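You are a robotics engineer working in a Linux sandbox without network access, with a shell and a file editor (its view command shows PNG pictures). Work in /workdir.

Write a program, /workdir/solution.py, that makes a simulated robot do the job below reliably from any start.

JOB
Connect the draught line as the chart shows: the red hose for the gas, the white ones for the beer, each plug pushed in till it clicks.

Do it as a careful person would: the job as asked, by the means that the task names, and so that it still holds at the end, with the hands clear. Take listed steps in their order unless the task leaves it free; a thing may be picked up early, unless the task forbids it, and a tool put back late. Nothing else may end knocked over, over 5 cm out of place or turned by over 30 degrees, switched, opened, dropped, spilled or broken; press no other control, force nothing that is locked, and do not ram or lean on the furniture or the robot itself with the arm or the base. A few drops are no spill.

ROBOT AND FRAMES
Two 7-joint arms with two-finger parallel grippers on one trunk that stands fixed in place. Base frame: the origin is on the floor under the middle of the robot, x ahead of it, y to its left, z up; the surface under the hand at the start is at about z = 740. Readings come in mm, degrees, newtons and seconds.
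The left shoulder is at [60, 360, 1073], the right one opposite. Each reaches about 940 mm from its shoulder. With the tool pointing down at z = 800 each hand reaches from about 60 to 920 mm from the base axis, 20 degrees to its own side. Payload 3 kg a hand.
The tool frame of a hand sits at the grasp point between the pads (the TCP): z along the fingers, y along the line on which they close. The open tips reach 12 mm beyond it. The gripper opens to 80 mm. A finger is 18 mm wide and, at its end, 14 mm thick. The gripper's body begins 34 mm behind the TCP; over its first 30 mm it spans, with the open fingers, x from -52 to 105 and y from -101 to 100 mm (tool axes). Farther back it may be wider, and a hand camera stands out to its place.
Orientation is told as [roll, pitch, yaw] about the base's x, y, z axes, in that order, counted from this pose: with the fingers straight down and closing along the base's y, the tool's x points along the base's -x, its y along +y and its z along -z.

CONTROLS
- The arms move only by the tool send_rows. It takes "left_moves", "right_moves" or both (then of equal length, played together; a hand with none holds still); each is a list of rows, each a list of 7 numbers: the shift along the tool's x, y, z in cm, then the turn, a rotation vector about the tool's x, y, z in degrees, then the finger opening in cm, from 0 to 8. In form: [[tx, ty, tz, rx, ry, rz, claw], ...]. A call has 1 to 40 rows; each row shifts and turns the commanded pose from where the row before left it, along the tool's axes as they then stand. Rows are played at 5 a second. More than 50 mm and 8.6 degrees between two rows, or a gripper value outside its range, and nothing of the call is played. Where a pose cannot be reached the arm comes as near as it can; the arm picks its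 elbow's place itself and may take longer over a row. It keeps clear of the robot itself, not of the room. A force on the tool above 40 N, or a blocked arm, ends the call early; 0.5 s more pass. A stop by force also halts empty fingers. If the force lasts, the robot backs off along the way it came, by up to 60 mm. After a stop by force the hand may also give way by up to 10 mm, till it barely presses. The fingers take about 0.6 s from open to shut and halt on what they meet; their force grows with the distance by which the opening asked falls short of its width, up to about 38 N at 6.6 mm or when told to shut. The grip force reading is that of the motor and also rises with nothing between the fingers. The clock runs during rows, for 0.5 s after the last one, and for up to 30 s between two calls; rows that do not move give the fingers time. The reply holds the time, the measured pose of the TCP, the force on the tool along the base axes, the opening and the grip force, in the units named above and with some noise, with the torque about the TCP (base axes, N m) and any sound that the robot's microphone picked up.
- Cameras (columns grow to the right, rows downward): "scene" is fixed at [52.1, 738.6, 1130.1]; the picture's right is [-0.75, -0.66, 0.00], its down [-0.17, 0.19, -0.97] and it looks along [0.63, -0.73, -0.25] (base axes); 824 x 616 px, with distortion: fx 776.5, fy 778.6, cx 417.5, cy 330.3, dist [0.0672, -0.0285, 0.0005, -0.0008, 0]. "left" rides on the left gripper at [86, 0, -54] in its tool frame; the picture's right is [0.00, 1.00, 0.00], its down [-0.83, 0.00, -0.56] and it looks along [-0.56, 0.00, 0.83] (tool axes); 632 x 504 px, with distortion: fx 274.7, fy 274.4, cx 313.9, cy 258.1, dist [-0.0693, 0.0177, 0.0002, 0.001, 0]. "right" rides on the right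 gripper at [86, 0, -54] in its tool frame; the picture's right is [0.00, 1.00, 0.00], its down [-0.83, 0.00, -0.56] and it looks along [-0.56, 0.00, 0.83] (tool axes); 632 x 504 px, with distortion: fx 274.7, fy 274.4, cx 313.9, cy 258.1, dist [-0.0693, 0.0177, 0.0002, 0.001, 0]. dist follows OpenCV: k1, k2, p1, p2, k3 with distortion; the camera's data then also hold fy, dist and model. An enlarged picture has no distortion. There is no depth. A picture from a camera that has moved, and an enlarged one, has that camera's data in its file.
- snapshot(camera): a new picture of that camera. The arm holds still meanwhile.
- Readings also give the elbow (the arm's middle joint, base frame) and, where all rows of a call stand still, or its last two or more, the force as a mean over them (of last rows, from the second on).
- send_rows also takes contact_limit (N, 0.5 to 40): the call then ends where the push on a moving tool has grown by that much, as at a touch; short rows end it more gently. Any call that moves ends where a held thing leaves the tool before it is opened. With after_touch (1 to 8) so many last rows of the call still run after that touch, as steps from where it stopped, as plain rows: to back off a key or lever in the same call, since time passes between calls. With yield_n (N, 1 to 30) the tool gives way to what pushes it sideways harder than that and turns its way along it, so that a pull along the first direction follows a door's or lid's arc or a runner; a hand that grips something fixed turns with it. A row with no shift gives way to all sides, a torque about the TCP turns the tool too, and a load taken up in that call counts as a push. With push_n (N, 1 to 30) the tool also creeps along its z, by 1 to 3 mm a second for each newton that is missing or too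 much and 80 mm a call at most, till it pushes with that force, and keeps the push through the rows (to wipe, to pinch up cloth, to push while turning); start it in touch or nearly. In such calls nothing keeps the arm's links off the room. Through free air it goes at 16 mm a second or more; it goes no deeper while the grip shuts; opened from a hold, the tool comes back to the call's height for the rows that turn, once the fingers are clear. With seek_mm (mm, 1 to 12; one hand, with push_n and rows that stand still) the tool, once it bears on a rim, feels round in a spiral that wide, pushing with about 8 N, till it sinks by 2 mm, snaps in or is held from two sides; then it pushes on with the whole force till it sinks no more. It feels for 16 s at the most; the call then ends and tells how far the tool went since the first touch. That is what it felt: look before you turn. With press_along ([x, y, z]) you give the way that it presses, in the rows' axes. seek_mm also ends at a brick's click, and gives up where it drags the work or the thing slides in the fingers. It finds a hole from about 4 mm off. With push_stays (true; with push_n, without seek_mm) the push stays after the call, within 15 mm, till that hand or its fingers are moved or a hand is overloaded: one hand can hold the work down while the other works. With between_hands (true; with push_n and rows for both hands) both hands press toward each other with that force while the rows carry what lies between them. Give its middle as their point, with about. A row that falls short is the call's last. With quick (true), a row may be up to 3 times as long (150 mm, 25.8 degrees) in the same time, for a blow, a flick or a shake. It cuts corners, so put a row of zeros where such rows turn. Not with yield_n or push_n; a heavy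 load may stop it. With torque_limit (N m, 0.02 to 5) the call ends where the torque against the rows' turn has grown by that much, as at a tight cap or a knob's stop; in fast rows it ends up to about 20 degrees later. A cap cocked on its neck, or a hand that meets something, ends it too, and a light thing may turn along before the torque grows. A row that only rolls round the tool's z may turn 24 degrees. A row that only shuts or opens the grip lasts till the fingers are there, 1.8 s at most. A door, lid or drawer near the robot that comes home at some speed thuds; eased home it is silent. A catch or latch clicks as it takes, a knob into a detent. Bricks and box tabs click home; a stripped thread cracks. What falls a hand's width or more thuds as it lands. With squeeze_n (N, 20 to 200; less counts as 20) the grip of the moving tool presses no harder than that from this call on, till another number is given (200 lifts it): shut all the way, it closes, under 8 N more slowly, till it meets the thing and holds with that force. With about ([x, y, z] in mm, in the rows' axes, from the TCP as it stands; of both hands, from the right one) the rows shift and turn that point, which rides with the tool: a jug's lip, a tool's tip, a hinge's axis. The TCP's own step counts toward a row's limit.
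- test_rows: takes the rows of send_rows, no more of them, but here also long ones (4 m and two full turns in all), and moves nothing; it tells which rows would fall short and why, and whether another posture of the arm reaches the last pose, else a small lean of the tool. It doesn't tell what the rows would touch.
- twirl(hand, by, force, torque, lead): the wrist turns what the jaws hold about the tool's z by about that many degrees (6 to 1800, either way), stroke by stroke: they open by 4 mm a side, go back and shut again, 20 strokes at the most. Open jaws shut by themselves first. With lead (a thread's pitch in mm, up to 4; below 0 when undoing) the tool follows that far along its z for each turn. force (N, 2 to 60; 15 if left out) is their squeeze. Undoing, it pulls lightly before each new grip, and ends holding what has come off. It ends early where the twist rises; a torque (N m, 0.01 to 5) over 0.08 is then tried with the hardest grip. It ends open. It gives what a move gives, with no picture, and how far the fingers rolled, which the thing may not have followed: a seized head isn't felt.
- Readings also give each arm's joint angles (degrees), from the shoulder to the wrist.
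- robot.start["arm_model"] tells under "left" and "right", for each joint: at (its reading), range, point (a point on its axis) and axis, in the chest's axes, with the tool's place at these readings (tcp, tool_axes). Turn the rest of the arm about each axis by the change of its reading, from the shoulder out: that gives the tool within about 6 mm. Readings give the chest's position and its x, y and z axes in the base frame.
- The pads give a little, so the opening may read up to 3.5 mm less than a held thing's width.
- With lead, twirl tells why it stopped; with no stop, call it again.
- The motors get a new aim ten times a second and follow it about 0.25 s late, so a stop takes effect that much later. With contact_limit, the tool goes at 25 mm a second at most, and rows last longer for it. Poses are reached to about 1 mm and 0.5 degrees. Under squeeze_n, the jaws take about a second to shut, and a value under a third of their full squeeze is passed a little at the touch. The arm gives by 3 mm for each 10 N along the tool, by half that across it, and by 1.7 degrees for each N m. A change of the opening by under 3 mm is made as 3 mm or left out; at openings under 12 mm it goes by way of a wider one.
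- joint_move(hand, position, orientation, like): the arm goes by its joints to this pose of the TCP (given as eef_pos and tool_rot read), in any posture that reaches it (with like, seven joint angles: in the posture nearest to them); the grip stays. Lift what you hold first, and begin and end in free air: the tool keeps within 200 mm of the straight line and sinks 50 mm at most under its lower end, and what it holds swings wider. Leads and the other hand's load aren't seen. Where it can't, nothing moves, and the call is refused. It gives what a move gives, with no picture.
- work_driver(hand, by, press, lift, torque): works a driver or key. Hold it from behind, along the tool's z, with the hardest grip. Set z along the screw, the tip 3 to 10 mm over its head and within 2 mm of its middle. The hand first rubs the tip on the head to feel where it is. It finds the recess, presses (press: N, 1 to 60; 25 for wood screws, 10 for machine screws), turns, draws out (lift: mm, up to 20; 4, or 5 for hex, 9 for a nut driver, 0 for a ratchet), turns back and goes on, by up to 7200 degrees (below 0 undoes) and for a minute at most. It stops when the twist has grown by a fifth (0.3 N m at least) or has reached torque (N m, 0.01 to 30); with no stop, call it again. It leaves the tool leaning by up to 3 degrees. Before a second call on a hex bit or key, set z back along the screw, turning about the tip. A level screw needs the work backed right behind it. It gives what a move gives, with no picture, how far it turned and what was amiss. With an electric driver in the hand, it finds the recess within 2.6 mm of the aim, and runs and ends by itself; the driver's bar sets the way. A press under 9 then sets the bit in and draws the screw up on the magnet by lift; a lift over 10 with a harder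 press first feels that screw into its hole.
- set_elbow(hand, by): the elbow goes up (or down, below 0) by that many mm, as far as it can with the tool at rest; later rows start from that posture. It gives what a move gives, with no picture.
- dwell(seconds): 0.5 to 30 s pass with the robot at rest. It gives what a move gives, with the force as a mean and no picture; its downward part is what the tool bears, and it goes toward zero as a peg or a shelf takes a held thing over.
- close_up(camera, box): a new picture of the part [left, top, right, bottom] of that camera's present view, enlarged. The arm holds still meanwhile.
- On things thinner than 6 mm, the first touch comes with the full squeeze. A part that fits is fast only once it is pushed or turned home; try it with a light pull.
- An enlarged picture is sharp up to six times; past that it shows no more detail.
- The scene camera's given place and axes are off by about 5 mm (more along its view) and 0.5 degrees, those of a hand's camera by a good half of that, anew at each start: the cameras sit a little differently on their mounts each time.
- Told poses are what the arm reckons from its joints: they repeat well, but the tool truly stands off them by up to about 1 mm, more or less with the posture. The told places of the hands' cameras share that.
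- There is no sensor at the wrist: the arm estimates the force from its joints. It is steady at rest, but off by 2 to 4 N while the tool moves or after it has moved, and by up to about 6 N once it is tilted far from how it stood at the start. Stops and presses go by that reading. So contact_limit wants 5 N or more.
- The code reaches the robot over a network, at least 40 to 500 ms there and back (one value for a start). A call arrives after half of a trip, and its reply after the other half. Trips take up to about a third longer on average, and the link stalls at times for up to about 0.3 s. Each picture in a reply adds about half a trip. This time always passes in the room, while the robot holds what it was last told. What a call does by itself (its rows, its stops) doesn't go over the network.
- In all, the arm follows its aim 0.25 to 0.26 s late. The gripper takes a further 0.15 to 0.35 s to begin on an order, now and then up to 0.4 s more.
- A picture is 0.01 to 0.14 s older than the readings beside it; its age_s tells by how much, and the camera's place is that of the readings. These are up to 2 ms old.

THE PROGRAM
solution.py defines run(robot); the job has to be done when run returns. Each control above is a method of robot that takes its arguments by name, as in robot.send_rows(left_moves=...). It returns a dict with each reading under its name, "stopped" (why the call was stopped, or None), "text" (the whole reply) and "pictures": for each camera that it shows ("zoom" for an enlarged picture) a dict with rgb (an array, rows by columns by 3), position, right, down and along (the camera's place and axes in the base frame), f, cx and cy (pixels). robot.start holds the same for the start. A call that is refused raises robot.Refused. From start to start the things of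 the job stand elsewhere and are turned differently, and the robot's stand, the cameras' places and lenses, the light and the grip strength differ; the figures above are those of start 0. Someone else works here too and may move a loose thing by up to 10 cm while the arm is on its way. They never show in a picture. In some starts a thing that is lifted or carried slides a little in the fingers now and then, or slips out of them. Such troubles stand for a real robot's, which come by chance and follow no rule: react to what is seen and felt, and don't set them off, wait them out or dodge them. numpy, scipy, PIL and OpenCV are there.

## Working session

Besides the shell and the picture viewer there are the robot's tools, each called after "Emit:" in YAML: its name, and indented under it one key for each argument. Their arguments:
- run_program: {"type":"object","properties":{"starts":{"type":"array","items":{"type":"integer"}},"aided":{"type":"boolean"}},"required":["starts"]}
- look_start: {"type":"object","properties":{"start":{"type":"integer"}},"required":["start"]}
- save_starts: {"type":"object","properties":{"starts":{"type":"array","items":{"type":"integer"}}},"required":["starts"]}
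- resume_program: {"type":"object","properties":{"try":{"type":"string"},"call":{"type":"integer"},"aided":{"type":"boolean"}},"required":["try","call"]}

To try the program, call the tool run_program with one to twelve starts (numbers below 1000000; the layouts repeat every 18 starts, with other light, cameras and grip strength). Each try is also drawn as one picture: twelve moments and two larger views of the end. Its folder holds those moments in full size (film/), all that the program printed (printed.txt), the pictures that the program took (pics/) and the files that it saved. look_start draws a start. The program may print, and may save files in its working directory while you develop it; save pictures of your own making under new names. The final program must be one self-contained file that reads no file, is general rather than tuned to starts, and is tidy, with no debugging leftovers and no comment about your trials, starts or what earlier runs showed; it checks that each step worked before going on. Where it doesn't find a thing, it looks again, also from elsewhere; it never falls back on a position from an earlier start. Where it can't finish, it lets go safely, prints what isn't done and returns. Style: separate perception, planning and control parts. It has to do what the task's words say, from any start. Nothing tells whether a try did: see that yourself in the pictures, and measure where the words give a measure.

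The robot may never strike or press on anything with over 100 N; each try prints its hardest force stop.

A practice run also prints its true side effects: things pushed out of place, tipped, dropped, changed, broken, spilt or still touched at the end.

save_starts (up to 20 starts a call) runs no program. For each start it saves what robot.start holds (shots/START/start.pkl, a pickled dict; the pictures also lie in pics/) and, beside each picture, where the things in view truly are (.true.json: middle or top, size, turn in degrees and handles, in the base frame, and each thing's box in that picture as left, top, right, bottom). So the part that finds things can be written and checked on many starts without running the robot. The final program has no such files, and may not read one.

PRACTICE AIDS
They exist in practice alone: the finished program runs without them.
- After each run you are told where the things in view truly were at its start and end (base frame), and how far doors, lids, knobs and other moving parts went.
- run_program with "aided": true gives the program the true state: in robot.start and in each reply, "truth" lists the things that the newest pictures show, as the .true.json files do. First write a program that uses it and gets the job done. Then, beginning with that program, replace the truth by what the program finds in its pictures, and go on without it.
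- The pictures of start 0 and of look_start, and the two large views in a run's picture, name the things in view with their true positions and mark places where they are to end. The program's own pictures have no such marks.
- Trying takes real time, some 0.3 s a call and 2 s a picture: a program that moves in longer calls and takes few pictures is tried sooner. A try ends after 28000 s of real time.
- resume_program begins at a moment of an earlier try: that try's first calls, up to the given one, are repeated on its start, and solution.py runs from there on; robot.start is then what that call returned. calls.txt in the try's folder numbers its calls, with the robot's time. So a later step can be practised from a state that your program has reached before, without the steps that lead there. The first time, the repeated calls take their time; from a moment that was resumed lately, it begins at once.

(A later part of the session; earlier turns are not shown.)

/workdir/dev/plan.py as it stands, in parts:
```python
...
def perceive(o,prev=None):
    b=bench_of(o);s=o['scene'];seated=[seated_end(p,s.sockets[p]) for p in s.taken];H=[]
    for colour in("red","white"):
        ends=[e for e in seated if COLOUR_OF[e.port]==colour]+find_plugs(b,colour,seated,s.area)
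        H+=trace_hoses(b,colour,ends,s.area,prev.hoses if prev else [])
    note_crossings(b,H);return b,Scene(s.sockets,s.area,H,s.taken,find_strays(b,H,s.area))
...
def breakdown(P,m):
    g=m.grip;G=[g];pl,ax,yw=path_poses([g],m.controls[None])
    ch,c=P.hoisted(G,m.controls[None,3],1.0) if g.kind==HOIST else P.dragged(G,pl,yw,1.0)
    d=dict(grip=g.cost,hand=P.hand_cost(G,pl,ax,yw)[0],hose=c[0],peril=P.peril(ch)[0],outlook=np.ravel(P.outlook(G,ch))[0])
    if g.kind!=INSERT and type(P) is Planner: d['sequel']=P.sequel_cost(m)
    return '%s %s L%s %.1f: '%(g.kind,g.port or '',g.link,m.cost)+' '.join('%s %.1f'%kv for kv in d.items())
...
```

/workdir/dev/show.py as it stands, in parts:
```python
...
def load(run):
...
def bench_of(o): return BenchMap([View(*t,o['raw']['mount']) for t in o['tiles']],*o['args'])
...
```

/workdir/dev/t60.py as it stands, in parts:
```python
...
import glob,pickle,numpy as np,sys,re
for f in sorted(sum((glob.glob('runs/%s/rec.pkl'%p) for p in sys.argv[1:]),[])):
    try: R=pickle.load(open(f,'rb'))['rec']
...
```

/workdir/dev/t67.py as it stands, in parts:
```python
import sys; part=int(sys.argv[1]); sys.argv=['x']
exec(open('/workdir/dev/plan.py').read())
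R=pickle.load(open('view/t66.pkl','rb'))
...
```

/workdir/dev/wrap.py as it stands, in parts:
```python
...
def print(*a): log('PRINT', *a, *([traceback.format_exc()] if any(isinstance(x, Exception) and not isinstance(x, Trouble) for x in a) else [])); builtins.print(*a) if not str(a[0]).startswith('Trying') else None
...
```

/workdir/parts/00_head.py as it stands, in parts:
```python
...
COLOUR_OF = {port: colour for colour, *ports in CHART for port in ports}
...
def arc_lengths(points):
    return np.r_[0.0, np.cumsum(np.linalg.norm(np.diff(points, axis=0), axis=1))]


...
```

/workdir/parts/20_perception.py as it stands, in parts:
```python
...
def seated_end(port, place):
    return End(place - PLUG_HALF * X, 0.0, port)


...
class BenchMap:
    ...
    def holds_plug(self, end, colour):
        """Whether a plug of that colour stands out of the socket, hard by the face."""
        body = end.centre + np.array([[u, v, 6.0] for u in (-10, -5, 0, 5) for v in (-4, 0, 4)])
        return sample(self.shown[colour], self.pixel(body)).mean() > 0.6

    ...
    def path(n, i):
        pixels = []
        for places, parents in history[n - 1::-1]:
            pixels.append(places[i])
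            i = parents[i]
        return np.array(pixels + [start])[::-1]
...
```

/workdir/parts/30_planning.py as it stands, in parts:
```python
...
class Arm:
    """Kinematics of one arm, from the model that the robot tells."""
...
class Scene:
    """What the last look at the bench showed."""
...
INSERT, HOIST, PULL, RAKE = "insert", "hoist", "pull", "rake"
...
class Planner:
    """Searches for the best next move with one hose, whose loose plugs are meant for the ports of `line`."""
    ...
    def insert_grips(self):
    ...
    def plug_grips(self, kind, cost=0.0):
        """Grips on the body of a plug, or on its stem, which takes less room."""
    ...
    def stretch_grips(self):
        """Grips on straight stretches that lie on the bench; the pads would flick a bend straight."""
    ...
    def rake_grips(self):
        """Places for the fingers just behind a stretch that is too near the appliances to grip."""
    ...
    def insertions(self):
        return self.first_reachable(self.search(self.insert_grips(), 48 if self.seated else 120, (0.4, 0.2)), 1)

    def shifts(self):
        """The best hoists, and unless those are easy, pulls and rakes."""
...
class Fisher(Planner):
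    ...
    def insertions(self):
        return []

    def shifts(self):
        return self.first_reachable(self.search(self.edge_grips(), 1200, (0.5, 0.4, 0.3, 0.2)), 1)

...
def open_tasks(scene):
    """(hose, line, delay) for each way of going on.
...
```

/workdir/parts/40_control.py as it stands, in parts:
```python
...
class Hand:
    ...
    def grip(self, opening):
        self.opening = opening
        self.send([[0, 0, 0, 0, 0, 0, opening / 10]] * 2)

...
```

```bash
cd /workdir; cat runs/074_start238/pics/261_zoom.json | cut -c1-900; echo; grep -n "^class View" -A32 parts/20_perception.py; cat dev/plan.py; grep -n "def load" -A22 dev/show.py; grep -n "def perceive" -A16 dev/show.py dev/plan.py | head -30
```

```text
{"position": [475.5, -34.3, 1161.1], "right": [-0.0045, 1.0, 0.0022], "down": [0.896, 0.0031, 0.4442], "along": [0.4442, 0.0039, -0.896], "f": 478.2, "cx": 599.9, "cy": 457.9, "age_s": 0.031}

11:class View:
12-    """A hand camera's picture, placed by the tool's pose and the camera's mount on the tool."""
13-
14-    def __init__(self, picture, tool_position, tool_axes, mount):
15-        self.picture, self.tool_position, self.tool_axes = picture, tool_position, tool_axes
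16-        self.rgb = picture["rgb"]
17-        self.focal = np.array([picture["f"], picture.get("fy", picture["f"])])
18-        self.centre = np.array([picture["cx"], picture["cy"]])
19-        self.dist = np.array(picture.get("dist", np.zeros(5)), float)
20-        self.place(mount)
21-
22-    def place(self, mount):
23-        """`mount` holds the camera's place in the tool frame and a small turn off its told axes."""
24-        self.position = self.tool_position + self.tool_axes @ mount[:3]
25-        told = np.array([self.picture[k] for k in ("right", "down", "along")], float)
26-        turn = Rotation.from_rotvec(self.tool_axes @ mount[3:], degrees=True)
27-        self.axes = (turn * Rotation.from_matrix(told.T)).as_matrix().T
28-
29-    def project(self, points):
30-        q = (np.asarray(points) - self.position) @ self.axes.T
31-        x, y = (np.clip(q[..., i] / np.maximum(q[..., 2], 1.0), -2.0, 2.0) for i in (0, 1))
32-        k1, k2, p1, p2, k3 = self.dist
33-        r2 = x * x + y * y
34-        radial = 1 + r2 * (k1 + r2 * (k2 + r2 * k3))
35-        return np.stack([x * radial + 2 * p1 * x * y + p2 * (r2 + 2 * x * x),
36-                         y * radial + 2 * p2 * x * y + p1 * (r2 + 2 * y * y)],
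37-                        axis=-1) * self.focal + self.centre
38-
39-    def rays(self, uv):
40-        seen = ((np.reshape(uv, (-1, 2)) - self.centre) / self.focal)[:, None]
41-        flat = cv2.undistortPointsIter(seen, np.eye(3), self.dist, None, None, (3, 30, 1e-8))[:, 0]
42-        d = np.c_[flat, np.ones(len(flat))] @ self.axes
43-        return d / np.linalg.norm(d, axis=1, keepdims=True)
# re-perceive and re-plan recorded scenes:  plan.py run:k run:k ...
__name__='x';exec(open('/workdir/dev/show.py').read())
def perceive(o,prev=None):
    b=bench_of(o);s=o['scene'];seated=[seated_end(p,s.sockets[p]) for p in s.taken];H=[]
    for colour in("red","white"):
        ends=[e for e in seated if COLOUR_OF[e.port]==colour]+find_plugs(b,colour,seated,s.area)
        H+=trace_hoses(b,colour,ends,s.area,prev.hoses if prev else [])
    note_crossings(b,H);return b,Scene(s.sockets,s.area,H,s.taken,find_strays(b,H,s.area))
def replan(a,seed=0):
    run,k=a.split(':');k=int(k);st,O=load('runs/'+run);arms={s:Arm(st,s) for s in('left','right')}
    b,sc=perceive(O[k],O[k-1]['scene'] if k else None);t=time.time()
    m=choose_move(sc,arms,[],Counter(),np.random.default_rng(seed))
    print(a,'beneath',[[sc.hoses.index(u) for u in h.beneath.elements()] for h in sc.hoses],'strays',len(sc.strays),m and (m.grip.kind,sc.hoses.index(m.hose),m.grip.tilt,m.grip.opening,round(m.cost,1)),'%.0fs'%(time.time()-t))
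    im=draw(b,sc.hoses,[e for h in sc.hoses for e in h.ends if e],sc.area)
    for u in b.pixel(sc.strays).astype(int).tolist() if len(sc.strays) else (): cv2.circle(im,u,2,(0,128,255),-1)
    if m: im[:60]=0;draw_move(b,im,m);im[40:70]=im[5:35]
    cv2.putText(im,a,(560,62),0,.6,(0,255,255),2);return im[40:]
if sys.argv[0].endswith('plan.py'):
    ims=[replan(a) for a in sys.argv[1:]];n=len(ims);mont(ims,'view/m.png',2 if n<=4 else 3,scale=1 if n<=4 else .7)
def breakdown(P,m):
    g=m.grip;G=[g];pl,ax,yw=path_poses([g],m.controls[None])
    ch,c=P.hoisted(G,m.controls[None,3],1.0) if g.kind==HOIST else P.dragged(G,pl,yw,1.0)
    d=dict(grip=g.cost,hand=P.hand_cost(G,pl,ax,yw)[0],hose=c[0],peril=P.peril(ch)[0],outlook=np.ravel(P.outlook(G,ch))[0])
    if g.kind!=INSERT and type(P) is Planner: d['sequel']=P.sequel_cost(m)
    return '%s %s L%s %.1f: '%(g.kind,g.port or '',g.link,m.cost)+' '.join('%s %.1f'%kv for kv in d.items())
def explain(a):
    run,k=a.split(':');k=int(k);st,O=load('runs/'+run);arms={s:Arm(st,s) for s in('left','right')}
    b,sc=perceive(O[k],O[k-1]['scene'] if k else None);print(a)
    for h,line,delay in open_tasks(sc):
        f=[float('%.1f'%fencing(sc,line,chain_of(o))) for o in sc.hoses if o is not h and not o.ports]
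        print(' hose',sc.hoses.index(h),line,delay,'fence',f)
        if sum(f)+delay>16: continue
        P=Planner(sc,h,line,arms,[],np.random.default_rng(0))
        for m in P.insertions()+P.shifts()[::3]: print('    ',breakdown(P,m))
2:def load(run):
3-    D=pickle.load(open(run+'/rec.pkl','rb'));out=[]
4-    for r in D['rec']:
5-        if r[0]=='bench': out.append(dict(tiles=r[1],args=r[2],move=None))
6-        if r[0]=='scene':
7-            s=r[1];o=out[-1];o['raw']=s
8-            o['scene']=Scene(s['sockets'],s['area'],[Hose(c,tuple(e and End(**e) for e in E),p,ce) for c,E,p,ce in s['hoses']],s['taken'],s.get('strays',np.zeros((0,3))))
9-            for h,b in zip(o['scene'].hoses,s.get('beneath',())): h.beneath=Counter(o['scene'].hoses[i] for i in b)
10-        if r[0]=='move' and 'kind' in r[1]['grip']:
11-            m=r[1];o=out[-1];o['move']=Move(o['scene'].hoses[m['hose']],Grip(**m['grip']),m['controls'],m['cost'],m['outcome']);o['ok']=m['ok']
12-    return D['start'],[o for o in out if 'scene' in o]
13-def bench_of(o): return BenchMap([View(*t,o['raw']['mount']) for t in o['tiles']],*o['args'])
14-if __name__=='__main__':
15-    st,O=load(sys.argv[1]);ims=[]
16-    a,z=(int(sys.argv[2]),int(sys.argv[3])) if len(sys.argv)>2 else (0,99)
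17-    for k,o in list(enumerate(O))[a:z]:
18-        b=bench_of(o);s=o['scene'];im=draw(b,s.hoses,[e for h in s.hoses for e in h.ends if e],s.area)
19-        im=im.copy()
20-        if o['move']:
21-            im[:60]=0;draw_move(b,im,o['move']);im[40:70]=im[5:35]
22-        cv2.putText(im,'%d %s'%(k,'' if o.get('ok',True) else 'FAILED'),(640,62),0,.7,(0,255,255),2)
23-        ims.append(im[40:])
24-    n=len(ims);mont(ims,'view/m.png',2 if n<=6 else 3,scale=1 if n<=6 else .8)
dev/plan.py:3:def perceive(o,prev=None):
dev/plan.py-4-    b=bench_of(o);s=o['scene'];seated=[seated_end(p,s.sockets[p]) for p in s.taken];H=[]
dev/plan.py-5-    for colour in("red","white"):
dev/plan.py-6-        ends=[e for e in seated if COLOUR_OF[e.port]==colour]+find_plugs(b,colour,seated,s.area)
dev/plan.py-7-        H+=trace_hoses(b,colour,ends,s.area,prev.hoses if prev else [])
dev/plan.py-8-    note_crossings(b,H);return b,Scene(s.sockets,s.area,H,s.taken,find_strays(b,H,s.area))
dev/plan.py-9-def replan(a,seed=0):
dev/plan.py-10-    run,k=a.split(':');k=int(k);st,O=load('runs/'+run);arms={s:Arm(st,s) for s in('left','right')}
dev/plan.py-11-    b,sc=perceive(O[k],O[k-1]['scene'] if k else None);t=time.time()
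dev/plan.py-12-    m=choose_move(sc,arms,[],Counter(),np.random.default_rng(seed))
dev/plan.py-13-    print(a,'beneath',[[sc.hoses.index(u) for u in h.beneath.elements()] for h in sc.hoses],'strays',len(sc.strays),m and (m.grip.kind,sc.hoses.index(m.hose),m.grip.tilt,m.grip.opening,round(m.cost,1)),'%.0fs'%(time.time()-t))
dev/plan.py-14-    im=draw(b,sc.hoses,[e for h in sc.hoses for e in h.ends if e],sc.area)
dev/plan.py-15-    for u in b.pixel(sc.strays).astype(int).tolist() if len(sc.strays) else (): cv2.circle(im,u,2,(0,128,255),-1)
dev/plan.py-16-    if m: im[:60]=0;draw_move(b,im,m);im[40:70]=im[5:35]
dev/plan.py-17-    cv2.putText(im,a,(560,62),0,.6,(0,255,255),2);return im[40:]
dev/plan.py-18-if sys.argv[0].endswith('plan.py'):
dev/plan.py-19-    ims=[replan(a) for a in sys.argv[1:]];n=len(ims);mont(ims,'view/m.png',2 if n<=4 else 3,scale=1 if n<=4 else .7)
```

```bash
cd /workdir && sed -n 445,660p parts/30_planning.py
```

```text
class Planner:
    """Searches for the best next move with one hose, whose loose plugs are meant for the ports of `line`."""

    def __init__(self, scene, hose, line, arms, failed, random):
        self.scene, self.hose, self.line = scene, hose, line
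        self.arms, self.failed, self.random = arms, failed, random
        self.chain = chain_of(hose)
        self.loose = [link for link, end in zip(PLUG_LINKS, hose.ends) if not (end and end.port)]
        self.seated = [link for link in PLUG_LINKS if link not in self.loose]
        self.plug_nodes = np.isin(np.arange(len(STATIONS)), [link + k for link in self.loose for k in (0, 1)])
        self.ports = [port for port in line if port not in scene.taken and self.leaves_room(port)]
        self.linked = [other for other in hose.beneath if hose in other.beneath and not other.ports]
        self.crossed = self_gap(self.chain) < 10
        balls = {other: hose_balls(other) for other in scene.hoses if other is not hose}
        self.others = np.concatenate([np.c_[scene.strays, np.full(len(scene.strays), HOSE_RADIUS)], *balls.values()])
        self.fixed = np.concatenate([np.zeros((0, 4))] + [balls[other] for other in balls if len(other.ports) == 2])
        self.movable = {other: plan_view(balls[other]) for other in balls if len(other.ports) < 2}
        hanging = self.others[:, 2] > BENCH_Z + 20
        self.to_lying, self.to_hanging = plan_view(self.others[~hanging]), plan_view(self.others[hanging])
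        shadows = self.others[hanging] * [1, 1, 0, 1] + [0, 0, BENCH_Z + HOSE_RADIUS, 0]
        self.others = np.r_[self.others, shadows]       # the fingers come from above
        self.to_fixed, self.to_upper = plan_view(self.fixed), plan_view(*(balls[other] for other in hose.beneath))

    def leaves_room(self, port):
        """Whether the hand has room at a socket, and still has at the others once it is taken."""
        after = replace(self.scene, taken=self.scene.taken + (port,))
        return roll_for(self.scene, port) is not None and all(
            roll_for(after, other) is not None or roll_for(self.scene, other) is None
            for other in COLOUR_OF if other not in after.taken)

    def covered(self, chains):
        """Whether (0 to 1) what lies on the hose now would still lie on it."""
        return ramp(self.to_upper(BALL_SHARES @ chains).min(axis=-1), 20, 8)

    # Where to take hold

    def room_cost(self, starts, tilt, opening, own, spare=0.0):
        """Cost of setting the open hand down at (x, y, yaw); `own` are balls of the hose itself.

        For a place that is only foreseen, `spare` asks for more room, and nothing is barred yet.
        """
        places, axes = floor_poses(starts, tilt)
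        fingers = (finger_box(opening),)
        price, slope = (BLOCKED, 0.05) if spare else (BARRED, 0.8)
        return (shortfall(self.scene.firm_gap(places, axes), 10 + spare, 3, price)
                + shortfall(gap_to_balls(fingers, places, axes, self.fixed), 8, 1, price)
                + shortfall(gap_to_balls(fingers, places, axes, self.others), 5 + spare, 0, slope=slope)
                + shortfall(gap_to_balls(fingers, places, axes, own), 4 + spare / 2, 0, slope=slope)
                + 0.6 * ramp(gap_to_balls((CAMERA_BOX,), places, axes, self.others), 3, -5)
                + shortfall(self.scene.inside(places), 10, -5))

    def pinned_cost(self, link):
        """Cost of lifting the hose at a link where its other half lies across it."""
        end = self.hose.ends[link > len(LINKS) / 2]
        if not (end and end.pinned and self.crossed):
            return 0.0
        return 4.5 if self.seated and link in PLUG_LINKS else 2.0

    def reach_cost(self, side, starts, tilt):
        arm = self.arms[side]
        across = ramp(arm.sign * starts[..., 1], 120, 320)
        above = arm.strain(starts * [1, 1, 0] + HOVER_Z * Z, hand_axes(starts[..., 2]), starts[..., 2])
        return (strain_cost(arm.strain(*floor_poses(starts, tilt), starts[..., 2])) + across
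                + 2 * BLOCKED * ramp(above, 1.1, 1.3))

    def plug_options(self, chains, link, port, second, spare=0.0):
        """(side, start poses, costs) of taking the plug at `link` of each chain to `port`.

        The hose is to run from socket to socket without a loop: for the first plug it has to bend toward
        the other socket and not be turned far, and the `second` has to turn the way that makes it bend so.
        """
        tilt, back = plug_hold(port)
        yaws = link_yaws(from_tip(chains, link))
        bend = yaws[:, -1] - yaws[:, 0]
        wanted_bend = np.copysign(180.0, self.scene.sockets[MATE_OF[port]][1] - self.scene.sockets[port][1])
        poses = plug_poses(chains, link, back)
        axis = poses[:, None] + np.arange(-25, 36, 12)[:, None] * heading(poses[:, 2:])
        cost = (self.room_cost(poses, tilt, PLUG_OPENING, chain_balls(chains, link), spare)
                + ramp(self.to_lying(axis).min(axis=1), 12 + spare / 2, 6)
                + 2 * BLOCKED * (bend * wanted_bend < 0) * (not second))
        at_socket = socket_pose(self.scene.sockets[port], port, 0.0, HOME)
        for side, arm in self.arms.items():
            starts = np.c_[poses[:, :2], arm.within_range(poses[:, 2])]
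            looped = second and np.abs(starts[:, 2] - (bend - wanted_bend)) > 180
            wound = 0.0 if second else ramp(np.abs(starts[:, 2]), 110, 160)
            yield side, starts, (cost + BLOCKED * (looped + 2 * wound) + self.reach_cost(side, starts, tilt)
                                 + strain_cost(arm.strain(*at_socket, 0.0)))

    def insert_grips(self):
        for link, port in itertools.product(self.loose, self.ports):
            if self.hose.ends[link > 0]:
                tilt, back = plug_hold(port)
                risk = self.pinned_cost(link) + BLOCKED * overhang(self.scene, self.chain)
                for side, starts, costs in self.plug_options(self.chain[None], link, port, bool(self.seated)):
                    yield Grip(INSERT, side, starts[0], PLUG_OPENING, costs[0] + risk, tilt, link, back, port,
                               roll_for(self.scene, port))

    def grips_at(self, kind, link, pose, opening, cost, tilt=0.0, back=0.0):
        cost += self.pinned_cost(link) + self.room_cost(pose[None], tilt, opening, chain_balls(self.chain, link))[0]
        for side, arm in self.arms.items():
            start = np.r_[pose[:2], arm.within_range(pose[2])]
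            yield Grip(kind, side, start, opening, cost + self.reach_cost(side, start, tilt), tilt, link, back)

    def plug_grips(self, kind, cost=0.0):
        """Grips on the body of a plug, or on its stem, which takes less room."""
        ways = [(0, 25.0, 6.0, PLUG_OPENING, 0.12)]
        for flip in (0, 180):
            ways += [(flip, 0.0, 0.0, PLUG_OPENING, 0.0), (flip, 0.0, 5.0 - PLUG_TIP, STEM_OPENING, 0.6)]
        for link, (flip, tilt, back, opening, extra) in itertools.product(self.loose, ways):
            if self.hose.ends[link > 0]:
                pose = plug_poses(self.chain, link, back) + [0, 0, flip]
                yield from self.grips_at(kind, link, pose, opening, cost + extra, tilt, back)

    def stretch_grips(self):
        """Grips on straight stretches that lie on the bench; the pads would flick a bend straight."""
        yaws = link_yaws(self.chain)
        for link, flip in itertools.product(range(1, len(LINKS) - 1), (0, 180)):
            bend = np.abs(np.diff(yaws[link - 1:link + 2])).sum()
            if bend < 38 and all(abs(STATIONS[link] - STATIONS[max(seat, 1)]) > DROOP for seat in self.seated):
                pose = np.r_[self.chain[link:link + 2].mean(axis=0), yaws[link] + flip]
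                yield from self.grips_at(PULL, link, pose, HOSE_OPENING, 0.3 + 1.5 * ramp(bend, 22, 38))

    def rake_grips(self):
        """Places for the fingers just behind a stretch that is too near the appliances to grip."""
        near = self.chain[self.chain[:, 0] > self.scene.face_x - 135]
        starts = np.reshape([[x + gap, y, 0.0] for x, y in near for gap in (17, 22, 27)], (-1, 3))
        for tilt, opening in itertools.product((0.0, 14.0, 28.0), RAKE_OPENINGS) if len(near) else ():
            room = 0.3 + tilt / 100 + self.room_cost(starts, tilt, opening, chain_balls(self.chain))
            for side in self.arms:
                for start, cost in zip(starts, room + self.reach_cost(side, starts, tilt)):
                    yield Grip(RAKE, side, start, opening, cost, tilt)

    # What the hose does

    def simulate(self, grips, places, yaws, springiness):
        """Play moves of one kind on the model: the path, then the push into the socket or the letting go.

        Returns the chain after each step, how fully its nodes lie on the bench then, and by how much
        the hose is too short for each move.
        """
        kind, ending = grips[0].kind, np.arange(1, 6)[:, None] / 5
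        starts = np.array([grip.start for grip in grips])
        places = np.concatenate([places, places[:, -1:] + ending * X * (RUN_UP + HOME) * (kind == INSERT)], axis=1)
        places = np.swapaxes(places, 0, 1)[:, :, None]
        yaws = np.pad(yaws, ((0, 0), (0, len(ending))), "edge").T[..., None]
        pinned = np.zeros((len(places), len(grips), len(STATIONS)), bool)
        targets = np.tile(self.chain, pinned.shape[:2] + (1, 1))
        walls = np.maximum([self.scene.face_x - 4, self.scene.area[2] - 3], targets)
        lying = np.ones(pinned.shape)
        offsets = self.chain - starts[:, None, :2]
        engaged = np.s_[:] if kind == INSERT else np.s_[:-len(ending)]
        if kind == RAKE:
            half = np.array([[grip.opening / 2 + FINGER_THICKNESS] for grip in grips])
            raked = (offsets[..., 0] < 0) & (np.abs(offsets[..., 1]) < half)
            walls[engaged, ..., 0] = np.where(raked, places[..., 0] - FINGER_HALF_WIDTH - 5, walls[..., 0])[engaged]
        else:
            links = np.array([[grip.link] for grip in grips])
            pinned[engaged] = np.abs(np.arange(len(STATIONS)) - links - 0.5) < 1
            ahead = (offsets * heading(starts[:, 2:])[..., :2]).sum(axis=2)
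            targets = np.where(pinned[..., None], (places + ahead[..., None] * heading(yaws))[..., :2], targets)
            from_hand = np.maximum(STATIONS[links] - STATIONS, STATIONS - STATIONS[links + 1])
            lying[engaged] = ramp(from_hand / LIFT[kind] ** 0.3, 40, 60)
        for link in self.seated:
            pinned[..., link:link + 2] = True
            lying *= ramp(np.abs(STATIONS - STATIONS[max(link, 1)]), 150, 300)
        history = slide(self.chain, (lying + 0.01) * FRICTION, pinned, targets, walls, STIFFNESS * springiness)
        return history, lying, (np.linalg.norm(history - targets, axis=3) * pinned)[4:].max(axis=(0, 2))

    def peril(self, chains):
        """Cost of the hose's lying near an edge or near the things at the side."""
        left, inside = self.scene.area[2], self.scene.inside(chains)
        return (edge_cost(inside[..., self.plug_nodes].min(axis=-1)) + np.maximum(-inside, 0).sum(axis=-1) / 150
                + 0.7 * ramp(chains[..., self.plug_nodes, 1].max(axis=-1), left - 40, left - 5)
                + 0.3 * ramp(chains[..., 1].max(axis=-1), left - 20, left - 3))

    def shove_cost(self, history, lying):
        """Cost of running into other hoses; a loose one is shoved along, maybe toward an edge."""
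        steps, firmness = np.diff(history, axis=0), np.where(self.plug_nodes, 1.0, 0.6)
        touching = (self.to_lying(history[1:]) < 12) & (lying > 0.3)
        hooking = (self.to_fixed(history[1:]) < 14) * lying * self.plug_nodes
        per_mm = touching * np.where(self.plug_nodes, 0.006, 0.0003) + 0.025 * hooking
        cost = (np.linalg.norm(steps, axis=3) * per_mm).sum(axis=(0, 2))
        for other, distance in self.movable.items():
            gaps = distance(history)
            meets = (gaps[1:] < np.minimum(gaps[:-1], 12)) & (lying > 0.3) & (self.plug_nodes | (gaps[0].min() > 8))
            ways = np.take_along_axis(steps, meets.argmax(axis=0)[None, ..., None], axis=0)[0]
            ways /= np.linalg.norm(ways, axis=2, keepdims=True) + 1e-6
            pushes = (steps * ways).sum(axis=3) * np.logical_or.accumulate(meets) * lying * firmness
            shoves = ways * pushes.cumsum(axis=0).max(axis=0)[..., None]
            shove = shoves[np.arange(len(shoves)), np.linalg.norm(shoves, axis=2).argmax(axis=1)]
            ends = np.array([end.centre[:2] for end in other.ends if end])
            before, after = (edge_cost(self.scene.inside(ends + by).min(axis=-1) - 20) for by in (0, shove[:, None]))
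            cost += np.linalg.norm(shove, axis=1) / 120 + np.maximum(after - before, 0)
        return cost

    def tangle_cost(self, grips, history, lying):
        """Cost of a plug's running into the other half of its own hose, which the model lets it pass."""
        cost = 0.0
        for link in self.loose:
            far = np.abs(BALL_STATIONS - STATIONS[link]) > STATIONS[-1] / 2
            middles = plug_poses(history, link)[..., None, :2]
            gaps = np.linalg.norm(BALL_SHARES[far] @ history - middles, axis=3) - BALL_RADII[far]
            down = np.minimum(lying[..., link:link + 2].max(axis=2, keepdims=True), lying @ BALL_SHARES[far].T) > 0.3
            down |= np.array([[self.pinned_cost(grip.link) > 0] for grip in grips if grip.kind != RAKE] or False)
            nearer = min(gaps[0].min(), PLUG_RADIUS) - np.where(down, gaps[1:], np.inf).min(axis=(0, 2))
            cost = np.maximum(cost, ramp(nearer, 2, 7))
        return cost * (2.5 * BLOCKED if self.crossed else 1.0)

    def dragged(self, grips, places, yaws, springiness):
        """The chains that moves along the bench leave, and the cost of what the hose does on the way."""
        history, lying, too_short = self.simulate(grips, places, yaws, springiness)
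        history = np.r_[np.broadcast_to(self.chain, history[:1].shape), history]
        peril, bends = self.peril(history), np.abs(np.diff(link_yaws(history[::4])))
        cost = (peril.max(axis=0) - peril[0] + self.shove_cost(history, lying) + 2 * BLOCKED * ramp(too_short, 2, 6)
                + BLOCKED * ramp(bends.max(axis=(0, 2)), 55, 100) ** 2
                + 2.0 * self.covered(self.chain) * ramp(self.to_upper(places).min(axis=1), 25, 8))
```

```bash
cd /workdir && sed -n 730,764p parts/30_planning.py; sed -n 884,1020p parts/30_planning.py
```

```text
    # How it can go on

    def plug_cost(self, chains, link, port, second):
        """Least cost of taking up a plug from where the model puts it, which is only roughly right."""
        return np.min([costs for _, _, costs in self.plug_options(chains, link, port, second, spare=20.0)], axis=0)

    def hoist_cost(self, chains):
        return BLOCKED * self.covered(chains) + np.min(
            [self.room_cost(plug_poses(chains, link), 0.0, PLUG_OPENING, chain_balls(chains, link), spare=30.0)
             for link in self.loose], axis=0)

    def second_cost(self, grips, chains):
        """Cost of getting at the other plug once the first is in."""
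        cost = np.zeros(len(grips))
        for link, port in {(grip.link, grip.port) for grip in grips}:
            rows = [k for k, grip in enumerate(grips) if (grip.link, grip.port) == (link, port)]
            best = self.plug_cost(chains[rows], PLUG_LINKS[link == 0], MATE_OF[port], True)
            to_face = self.scene.face_x - chains[rows, 0 if link else -1, 0]
            cost[rows] = np.minimum(best, 2.2 + 0.2 * best) + 2.0 * ramp(to_face, 60, 10)
        return cost

    def goal_cost(self, chains):
        """Cost of plugging in a hose that is left like that."""
        if self.seated:
            return self.plug_cost(chains, *self.loose, *self.ports, True)
        costs = []
        for link, port in itertools.product(self.loose, self.ports):
            poses, socket = plug_poses(chains, link), self.scene.sockets[port]
            toward_mate = np.sign(self.scene.sockets[MATE_OF[port]][1] - socket[1])
            later = self.plug_cost(chains, PLUG_LINKS[link == 0], MATE_OF[port], True)
            off = poses - [socket[0] - 130, socket[1] + 50 * toward_mate, 0.0]
            costs.append(self.plug_cost(chains, link, port, False) + 0.3 * np.minimum(later, BLOCKED)
                         + np.linalg.norm(off / [150, 150, 100], axis=1))
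        return np.min(costs, axis=0) + 0.3 * self.overlap(chains)



class Clearer(Planner):
    """Searches for the best move that takes a loose hose off the others and out of the way of `line`."""

    def goal_cost(self, chains):
        return (0.5 * fencing(self.scene, self.line, chains) + 2.0 * self.overlap(chains) + self.hoist_cost(chains)
                + BLOCKED * overhang(self.scene, chains, spare=10.0))


class Fisher(Planner):
    """Searches for a pull in a high arch that brings the dangling plug of a begun hose back on the bench."""

    def length_to(self, place):
        """Length of hose from the seated plug to a place on it."""
        points = self.hose.points
        return arc_lengths(points)[np.linalg.norm(points[:, :2] - place[:2], axis=1).argmin()]

    def edge_grips(self):
        """Grips near the edge, with the fingers wide enough for a hose that springs askew."""
        points = self.hose.points
        last_inside = np.argmax(np.r_[self.scene.inside(points) < 5, True]) - 1
        for back, flip in itertools.product((8, 18, 28), (0, 180)):
            before, place, after = along_curve(points, arc_lengths(points)[last_inside] - back + np.arange(-8, 9, 8))
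            link = 1 + int(np.linalg.norm(self.chain[1:-2] - place[:2], axis=1).argmin())
            for grip in self.grips_at(PULL, link, np.r_[place[:2], yaw_of(after - before) + flip], 50.0, 0.0):
                yield from (replace(grip, arch=arch) for arch in (100.0, 130.0, 160.0, 190.0))

    def first_guess(self, grip):
        reaches = self.random.uniform([0.3, 0.3, 0.6], [0.9, 1.1, 0.9]) * self.length_to(grip.start)
        ways = 180 + self.random.choice((-1, 1)) * self.random.uniform([0, 30, -20], [90, 110, 50])
        places = self.hose.points[0] + reaches[:, None] * heading(ways)
        turn = self.random.uniform(-170, 170) * self.random.uniform(0.6, 1.4, 3)
        return np.r_[[grip.start], np.c_[places[:, :2], grip.start[2] + turn]]

    def plug_way(self, places, free, yaws):
        """The way of the plug from the top of the arch on: it hangs toward `yaws`, then is pushed or drawn along."""
        reaches = np.sqrt(np.maximum(free ** 2 - (places[..., 2] - BENCH_Z) ** 2, (0.45 * free) ** 2))
        way = []
        for k in range(STEPS // 2, STEPS):
            toward = yaw_of(way[-1] - places[:, k]) if way else yaws
            way.append(places[:, k] + reaches[:, k, None] * heading(toward))
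        return np.stack(way, axis=1)

    def dragged(self, grips, places, yaws, springiness):
        collar, top = self.hose.points[0], STEPS // 2
        held = np.array([[self.length_to(grip.start)] for grip in grips])
        free = HOSE_LENGTH + LINKS[-1] - held
        own_yaws = link_yaws(self.chain)
        yaws = yaws + [[180 * round((own_yaws[grip.link] - grip.start[2]) / 180)] for grip in grips]
        onward, chord_yaws = heading(yaws), yaw_of(places - collar)
        winding = np.abs(yaws - own_yaws[0] - wrap(chord_yaws - own_yaws[0]))
        corners = np.stack(np.broadcast_arrays(collar, collar - 30 * X, places - 30 * onward, places), axis=2)
        slack = held - np.linalg.norm(np.diff(corners, axis=2), axis=3).sum(axis=2)
        clearance = np.hypot(places[:, top, 2] - BENCH_Z, np.maximum(self.scene.inside(places[:, top]), 0)) - free[:, 0]
        hanging = yaw_of(onward[:, top] + heading(chord_yaws[:, top]))
        ways = np.array([self.plug_way(places, free, hanging + doubt) for doubt in (0, -35, 35)])
        lines = np.concatenate([corners[:, -1, :1] + LINKS[0] * X, corners[:, -1], ways[0, :, -1:]], axis=1)[..., :2]
        kinks = np.abs(np.diff(link_yaws(lines)))[:, 1:]
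        cost = (np.maximum(20 * ramp(np.arange(STEPS), 0, 8) - slack, 0).max(axis=1) / 2
                + np.maximum(30 - clearance, 0) / 15 + ramp(slack[:, -1], 50, 130)
                + BLOCKED * ramp(kinks - [20, 70, 20], 0, 60).sum(axis=1)
                + 2 * BLOCKED * ramp(winding.max(axis=1), 90, 180)
                + BLOCKED * ramp(self.to_fixed(ways).min(axis=2), 40, 10).mean(axis=0)
                + edge_cost(self.scene.inside(ways).min(axis=2) - 15).max(axis=0)
                + shortfall(self.scene.face_x - ways[..., 0].max(axis=2), 50, 15).mean(axis=0))
        return np.array([along_curve(line, STATIONS * arc_lengths(line)[-1] / STATIONS[-1]) for line in lines]), cost

    def insertions(self):
        return []

    def shifts(self):
        return self.first_reachable(self.search(self.edge_grips(), 1200, (0.5, 0.4, 0.3, 0.2)), 1)

    def sequel_cost(self, move):
        return 0.0


def open_tasks(scene):
    """(hose, line, delay) for each way of going on.

    A begun hose comes first. The lines cross, and plugs lie freest if they are laid from the right.
    """
    def middle(line):
        return np.mean([scene.sockets[port][1] for port in line])

    for colour in ("red", "white"):
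        lines = sorted((tuple(line) for c, *line in CHART if c == colour), key=middle)
        fresh = [line for line in lines if not set(line) & set(scene.taken)]
        for hose in (hose for hose in scene.hoses if hose.colour == colour):
            if not hose.ports:
                yield from ((hose, line, 6.0 + 3.5 * k) for k, line in enumerate(fresh))
            elif len(hose.ports) == 1 and MATE_OF[hose.ports[0]] not in scene.taken:
                yield hose, next(line for line in lines if hose.ports[0] in line), 0.0


def choose_move(scene, arms, failed, spent, random):
    """The best next move: with a hose whose turn it is, or with one that is in the way of that.

    `spent` counts the moves toward each line since the last click: they make a risky insertion,
    or another line, more welcome.
    """
    def hindrances(hose, line):
        """The cost of going on with each other loose hose where it is."""
        return {other: fencing(scene, line, chain_of(other)) + 2 * BLOCKED * (other in hose.beneath)
                + 2 * BLOCKED * overhang(scene, chain_of(other)) * (not hose.ports)
                for other in scene.hoses if other is not hose and not other.ports}

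    def least_cost(task):
        hose, line, delay = task
        return delay + 0.6 * spent[line] + 1.0 + sum(min(cost, 4.0) for cost in hindrances(hose, line).values())

    def offers(hose, line):
        """(cost, move) of the ways to get on with a hose."""
        planner = (Fisher if dangles(scene, hose) else Planner)(scene, hose, line, arms, failed, random)
        hindering = hindrances(hose, line)
        if not planner.ports:
            return []
        shift_cost = 0.2 + 0.4 * spent[line]
        unsure = hose.ports and hose.colour == "white" and hose.certainty < 6 - spent[line]
        found = [] if unsure else [(move.cost, move) for move in planner.insertions()]
        if not found or found[0][0] > 1.2 + shift_cost:
            found += [(move.cost + shift_cost + planner.sequel_cost(move), move) for move in planner.shifts()]
        for other, cost in hindering.items():
            if cost > 4.0:
                found += [(move.cost + shift_cost + 3.5 - cost, move)
                          for move in Clearer(scene, other, line, arms, failed, random).shifts()]
        return [(cost + sum(hindering.values()), move) for cost, move in found]

    best = None
    for hose, line, delay in sorted(open_tasks(scene), key=least_cost):
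        if best and best.cost < least_cost((hose, line, delay)) + 0.5:
            break
        for cost, move in offers(hose, line):
            move = replace(move, cost=cost + delay + 0.6 * spent[line], line=line)
            best = move if best is None or move.cost < best.cost else best
    return best
```

```bash
cd /workdir && export OMP_NUM_THREADS=1 && cat > dev/fake.py <<'E'
# fake.py TIDYRUN WRAPRUN : make a rec.pkl for a tidy run from its pictures
import sys,json,glob,os
tidy,wr=sys.argv[1:3];sys.argv=['x'];exec(open('/workdir/dev/plan.py').read())
st,O=load('runs/'+wr)
by={}
for o in O:
    key=tuple(np.round(o['raw']['mount'],2));by.setdefault(key,o)
p,tp,ta=O[0]['tiles'][0];inn=np.array([p[k] for k in('right','down','along')])@ta
off=(np.array(p['position'])-tp)@ta
def tile(n):
    d=json.load(open('runs/%s/pics/%03d_zoom.json'%(tidy,n)));d={k:np.array(v) if isinstance(v,list) else v for k,v in d.items()}
    d['rgb']=cv2.imread('runs/%s/pics/%03d_zoom.png'%(tidy,n))[...,::-1].copy()
    A=np.array([d[k] for k in('right','down','along')]).T@inn;A=Rotation.from_matrix(A).as_matrix()
    return d,d['position']-A@off,A
N=sorted(int(os.path.basename(f)[:3]) for f in glob.glob('runs/%s/pics/*_zoom.png'%tidy))
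T={n:tile(n) for n in N};N=[n for n in N if T[n][0]['position'][2]>1140]
rec=[];prev=None;taken=[]
for a,b in zip(N[::2],N[1::2]):
    best=None
    for o in by.values():
        s=o['scene'];oo=dict(tiles=[T[a],T[b]],args=o['args'],raw=o['raw']);bench=bench_of(oo)
        tk=tuple(p for p in sorted(s.sockets) if bench.holds_plug(seated_end(p,s.sockets[p]),COLOUR_OF[p]))
        oo['scene']=Scene(s.sockets,s.area,[],tk,None);bench,sc=perceive(oo,prev)
        q=sum(h.certainty>0 for h in sc.hoses)+sum(e is not None for h in sc.hoses for e in h.ends)-len(sc.strays)/1000
        if best is None or q>best[0]: best=q,oo,sc
    q,oo,s=best;prev=s
    print(len(rec)//2,a,len(s.taken),[(h.colour[0],h.ports,int(arc_lengths(h.points)[-1]),int(h.certainty),h.ends[1] is not None) for h in s.hoses if h.colour=='white'],len(s.strays),flush=True)
    rec+=[('bench',oo['tiles'],oo['args']),('scene',dict(sockets=s.sockets,area=s.area,taken=s.taken,mount=oo['raw']['mount'],strays=s.strays,beneath=[[s.hoses.index(u) for u in h.beneath.elements()] for h in s.hoses],hoses=[(h.colour,[e and vars(e) for e in h.ends],h.points,h.certainty) for h in s.hoses]))]
pickle.dump(dict(start=st,rec=rec),open('runs/%s/rec.pkl'%tidy,'wb'))
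E
time python dev/fake.py 074_start238 075_start238; cat dev/show3.py | head -20
```

```text
0 39 0 [('w', [], 436, 99, True), ('w', [], 436, 98, True), ('w', [], 431, 25, True)] 0
1 59 0 [('w', [], 431, 27, True), ('w', [], 432, 108, True), ('w', [], 432, 99, True)] 0
2 84 0 [('w', [], 440, 31, True), ('w', [], 432, 108, True), ('w', [], 432, 31, True)] 0
3 114 1 [('w', ['TAP IN'], 440, 60, True), ('w', [], 432, 107, True), ('w', [], 430, 49, True)] 0
4 133 1 [('w', ['TAP IN'], 440, 2, True), ('w', [], 436, 108, True), ('w', [], 430, 17, True)] 0
5 151 1 [('w', ['TAP IN'], 440, 98, True), ('w', [], 432, 109, True), ('w', [], 429, 25, True)] 0
6 170 1 [('w', ['TAP IN'], 440, 103, True), ('w', [], 432, 108, True), ('w', [], 429, 23, True)] 0
7 192 1 [('w', ['TAP IN'], 438, 19, True), ('w', [], 444, 27, True), ('w', [], 432, 108, True)] 0
8 218 2 [('w', ['FILTER OUT'], 439, 49, True), ('w', ['TAP IN'], 437, 25, True), ('w', [], 432, 109, True)] 0
9 235 2 [('w', ['FILTER OUT'], 438, 48, True), ('w', ['TAP IN'], 437, 36, True), ('w', [], 432, 108, True)] 0
10 261 3 [('w', ['COOLER OUT', 'TAP IN'], 437, 25, True), ('w', ['FILTER OUT'], 434, 36, True), ('w', [], 432, 108, True)] 0
11 279 3 [('w', ['COOLER OUT', 'TAP IN'], 437, 23, True), ('w', ['FILTER OUT'], 438, 43, True), ('w', [], 436, 108, True)] 0
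12 299 3 [('w', ['COOLER OUT', 'TAP IN'], 437, 35, True), ('w', ['FILTER OUT'], 438, 55, True), ('w', [], 436, 61, True)] 0
13 324 4 [('w', ['COOLER OUT', 'TAP IN'], 437, 34, True), ('w', ['FILTER OUT'], 438, 53, True), ('w', [], 436, 104, True)] 0
14 350 5 [('w', ['COOLER OUT', 'TAP IN'], 437, 37, True), ('w', ['FILTER OUT'], 438, 56, True), ('w', [], 436, 104, True)] 0
15 375 6 [('w', ['COOLER OUT', 'TAP IN'], 437, 38, True), ('w', ['FILTER OUT'], 438, 56, True), ('w', ['KEG BEER'], 438, 43, True)] 0
16 400 7 [('w', ['COOLER OUT', 'TAP IN'], 436, 46, True), ('w', ['FILTER IN', 'KEG BEER'], 441, 49, True), ('w', ['FILTER OUT'], 438, 39, True)] 0
17 403 7 [('w', ['COOLER OUT', 'TAP IN'], 438, 39, True), ('w', ['FILTER IN', 'KEG BEER'], 441, 39, True), ('w', ['FILTER OUT'], 438, 39, True)] 0
18 406 7 [('w', ['COOLER OUT', 'TAP IN'], 435, 48, True), ('w', ['FILTER IN', 'KEG BEER'], 441, 41, True), ('w', ['FILTER OUT'], 438, 73, True)] 0
19 410 7 [('w', ['COOLER OUT', 'TAP IN'], 440, 31, True), ('w', ['FILTER IN', 'KEG BEER'], 441, 31, True), ('w', ['FILTER OUT'], 437, 55, True)] 19
20 422 7 [('w', ['COOLER OUT', 'TAP IN'], 436, 39, True), ('w', ['FILTER IN', 'KEG BEER'], 438, 50, True), ('w', ['FILTER OUT'], 434, 29, True)] 0
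21 425 7 [('w', ['COOLER OUT', 'TAP IN'], 438, 50, True), ('w', ['FILTER IN', 'KEG BEER'], 438, 43, True), ('w', ['FILTER OUT'], 438, 55, True)] 0
22 428 6 [('w', ['COOLER OUT', 'TAP IN'], 434, 49, True), ('w', ['FILTER IN', 'KEG BEER'], 438, 49, True), ('w', ['FILTER OUT'], 434, 74, True)] 0
23 431 7 [('w', ['COOLER OUT', 'TAP IN'], 440, 40, True), ('w', ['FILTER IN', 'KEG BEER'], 438, 40, True), ('w', ['FILTER OUT'], 437, 55, True)] 20
24 435 7 [('w', ['COOLER OUT', 'TAP IN'], 436, 49, True), ('w', ['FILTER IN', 'KEG BEER'], 442, 54, True), ('w', ['FILTER OUT'], 435, 70, True)] 30
# montage over runs: show3.py run:k ...
__name__='x';exec(open('/workdir/dev/show.py').read())
ims=[]
for a in sys.argv[1:]:
  run,ks=a.split(':');st,O=load('runs/'+run)
  for k in range(int(ks.split('-')[0]),min(int(ks.split('-')[-1])+1,len(O))):
    o=O[k];b=bench_of(o);s=o['scene'];im=draw(b,s.hoses,[e for h in s.hoses for e in h.ends if e],s.area).copy()
    for u in b.pixel(s.strays).astype(int).tolist() if len(s.strays) else (): cv2.circle(im,u,2,(0,128,255),-1)
    if o['move']: im[:60]=0;draw_move(b,im,o['move']);im[60:90]=im[5:35]
    cv2.putText(im,'%s:%d %s %s'%(run[9:],k,'' if o.get('ok',True) else 'FAIL',''.join('%d<%d '%(i,s.hoses.index(u)) for i,h in enumerate(s.hoses) for u in h.beneath)),(400,84),0,.7,(0,255,255),2)
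    ims.append(im[60:425,30:])
n=len(ims);mont(ims,'view/m.png',2 if n<=4 else 3,scale=1 if n<=4 else .66)
real	1m56.908s
user	1m52.353s
sys	0m1.550s
```

```bash
cd /workdir && export OMP_NUM_THREADS=1 && (python dev/plan.py 074_start238:8 074_start238:9 074_start238:10 074_start238:16 & cat > dev/t70.py <<'E'
import sys;A=sys.argv[1:];sys.argv=['x'];exec(open('/workdir/dev/plan.py').read())
for a in A:
    run,k=a.split(':');k=int(k);st,O=load('runs/'+run);arms={s:Arm(st,s) for s in('left','right')};sc=O[k]['scene']
    for h,line,d in open_tasks(sc):
        if d: continue
        P=Planner(sc,h,line,arms,[],np.random.default_rng(0));print(a,line,'ports',P.ports,'face',sc.face_x,'chain',P.chain.round().astype(int).tolist())
        for n,G in(('ins',P.insert_grips()),('plug',P.plug_grips(PULL)),('str',P.stretch_grips()),('rake',P.rake_grips())):
            G=sorted(G,key=lambda g:g.cost);print(' ',n,len(G),[(g.link,g.side[0],int(g.start[2]),round(float(g.cost),1)) for g in G[:6]])
        for m in P.insertions()+P.shifts(): print('    ',breakdown(P,m),m.grip.start,m.controls[3])
E
python dev/t70.py 074_start238:9 074_start238:10 074_start238:16; wait)
```

```text
074_start238:9 ('FILTER OUT', 'COOLER IN') ports ['COOLER IN'] face 690.1684384467076 chain [[706, -222], [653, -222], [632, -225], [610, -226], [589, -227], [567, -226], [546, -225], [525, -229], [503, -232], [482, -236], [462, -231], [450, -214], [450, -193], [460, -174], [474, -158], [489, -142], [505, -128], [521, -113], [536, -98], [551, -82], [566, -67], [580, -50], [615, -11]]
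  ins 2 [(21, 'r', 48, 0.0), (21, 'l', 48, 0.2)]
  plug 10 [(21, 'r', 48, 0.1), (21, 'l', 48, 0.3), (21, 'r', 48, 0.4), (21, 'l', -131, 0.4), (21, 'l', 48, 0.6), (21, 'r', 228, 1.2)]
  str 32 [(16, 'r', 43, 0.3), (17, 'r', 46, 0.3), (17, 'l', -133, 0.3), (18, 'r', 45, 0.3), (18, 'l', -134, 0.3), (19, 'r', 45, 0.3)]
  rake 486 [(None, 'l', 0, 0.4), (None, 'l', 0, 0.4), (None, 'r', 0, 0.4), (None, 'r', 0, 0.4), (None, 'l', 0, 0.4), (None, 'l', 0, 0.4)]
     insert COOLER IN L21 0.1: grip 0.0 hand 0.1 hose 0.0 peril 0.0 outlook 0.0 [587.4 -42.2  48.5] [606.2 -11.9   0. ]
     pull  L21 0.2: grip 0.1 hand 0.1 hose 0.0 peril 0.0 outlook 0.0 sequel 0.2 [592.1 -37.   48.5] [507.1 -54.7  65. ]
     pull  L21 0.3: grip 0.1 hand 0.1 hose 0.0 peril 0.0 outlook 0.0 sequel 0.2 [592.1 -37.   48.5] [489.3 -72.1  54.4]
     pull  L21 0.3: grip 0.1 hand 0.1 hose 0.0 peril 0.0 outlook 0.0 sequel 0.3 [592.1 -37.   48.5] [524.6 -52.9  58.1]
074_start238:9 ('COOLER OUT', 'TAP IN') ports ['COOLER OUT'] face 690.1684384467076 chain [[706, -318], [653, -318], [632, -322], [611, -322], [589, -323], [568, -326], [547, -330], [528, -340], [509, -351], [493, -366], [475, -376], [453, -374], [437, -362], [429, -342], [431, -321], [438, -301], [452, -284], [465, -267], [478, -250], [488, -231], [492, -210], [493, -188], [488, -135]]
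  ins 2 [(21, 'r', 95, 1.4), (21, 'l', 95, 12.4)]
  plug 10 [(21, 'r', 95, 5.2), (21, 'r', 95, 7.6), (21, 'l', -84, 7.8), (21, 'r', 95, 8.2), (21, 'l', -84, 8.3), (21, 'r', -84, 8.4)]
  str 28 [(15, 'r', 52, 0.3), (16, 'r', 50, 0.3), (20, 'r', 89, 0.3), (17, 'r', 53, 0.4), (20, 'l', -90, 0.7), (14, 'r', 69, 1.2)]
  rake 324 [(None, 'r', 0, 6.8), (None, 'r', 0, 6.8), (None, 'r', 0, 6.8), (None, 'r', 0, 7.2), (None, 'r', 0, 7.2), (None, 'r', 0, 7.2)]
     insert COOLER OUT L21 1.6: grip 1.4 hand 0.2 hose 0.1 peril 0.0 outlook 0.0 [ 491.6 -177.3   95.5] [606.2 -75.6   0. ]
     pull  L20 1.6: grip 0.3 hand 0.0 hose 0.0 peril 0.0 outlook 1.3 sequel 0.2 [ 492.5 -199.    89.1] [ 497.9 -196.1   60.9]
     pull  L20 1.6: grip 0.3 hand 0.1 hose 0.0 peril 0.0 outlook 1.3 sequel 0.2 [ 492.5 -199.    89.1] [ 517.8 -184.4   59.3]
     pull  L16 1.7: grip 0.3 hand 0.0 hose 0.0 peril 0.0 outlook 1.2 sequel 0.2 [ 458.4 -275.2   50.5] [ 454.9 -255.9   35.3]
074_start238:10 ('FILTER OUT', 'COOLER IN') ports ['COOLER IN'] face 690.1684384467076 chain [[706, -222], [653, -222], [632, -225], [611, -226], [590, -228], [568, -229], [547, -229], [526, -234], [505, -237], [484, -241], [464, -235], [454, -217], [456, -196], [469, -179], [487, -167], [505, -155], [525, -148], [544, -139], [564, -130], [584, -122], [603, -113], [622, -103], [670, -81]]
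  ins 2 [(21, 'l', 24, 41.5), (21, 'r', 24, 41.5)]
  plug 10 [(21, 'l', 24, 40.5), (21, 'r', 24, 40.5), (21, 'r', 24, 69.9), (21, 'l', 24, 70.0), (21, 'r', 24, 70.4), (21, 'l', 24, 70.6)]
  str 32 [(18, 'r', 21, 34.8), (18, 'l', 21, 34.8), (18, 'l', -158, 35.2), (19, 'r', 25, 35.3), (19, 'l', 25, 35.3), (18, 'r', 201, 35.3)]
  rake 594 [(None, 'r', 0, 6.8), (None, 'r', 0, 7.1), (None, 'r', 0, 7.1), (None, 'r', 0, 7.1), (None, 'r', 0, 7.3), (None, 'r', 0, 7.3)]
074_start238:16 ('FILTER OUT', 'COOLER IN') ports ['COOLER IN'] face 690.1684384467076 chain [[707, -222], [654, -222], [633, -222], [611, -224], [590, -226], [568, -226], [547, -226], [526, -231], [504, -234], [484, -239], [463, -233], [453, -214], [457, -193], [470, -176], [487, -163], [505, -152], [525, -145], [545, -135], [564, -126], [585, -119], [604, -110], [623, -99], [670, -76]]
  ins 2 [(21, 'r', 26, 72.1), (21, 'l', 26, 72.1)]
  plug 10 [(21, 'r', 26, 68.7), (21, 'l', 26, 68.8), (21, 'r', 26, 70.1), (21, 'l', 26, 70.1), (21, 'l', -153, 70.9), (21, 'r', 206, 71.0)]
  str 32 [(17, 'r', 24, 36.5), (17, 'l', -155, 36.5), (17, 'l', 24, 36.5), (17, 'r', 204, 36.7), (13, 'r', 37, 37.5), (13, 'l', -142, 37.7)]
  rake 594 [(None, 'r', 0, 6.7), (None, 'r', 0, 7.2), (None, 'r', 0, 7.2), (None, 'r', 0, 7.4), (None, 'r', 0, 7.4), (None, 'r', 0, 7.5)]
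074_start238:8 beneath [[], [], [1], []] strays 0 ('pull', 1, 0.0, 20.0, np.float64(0.7)) 2s
074_start238:9 beneath [[], [], [1], []] strays 0 ('insert', 1, 30.0, 25.0, np.float64(0.1)) 1s
074_start238:10 beneath [[], [2], [1], []] strays 0 ('pull', 0, 0.0, 20.0, np.float64(11.8)) 7s
074_start238:16 beneath [[], [2, 3, 3], [], [1, 2]] strays 0 None 0s
```

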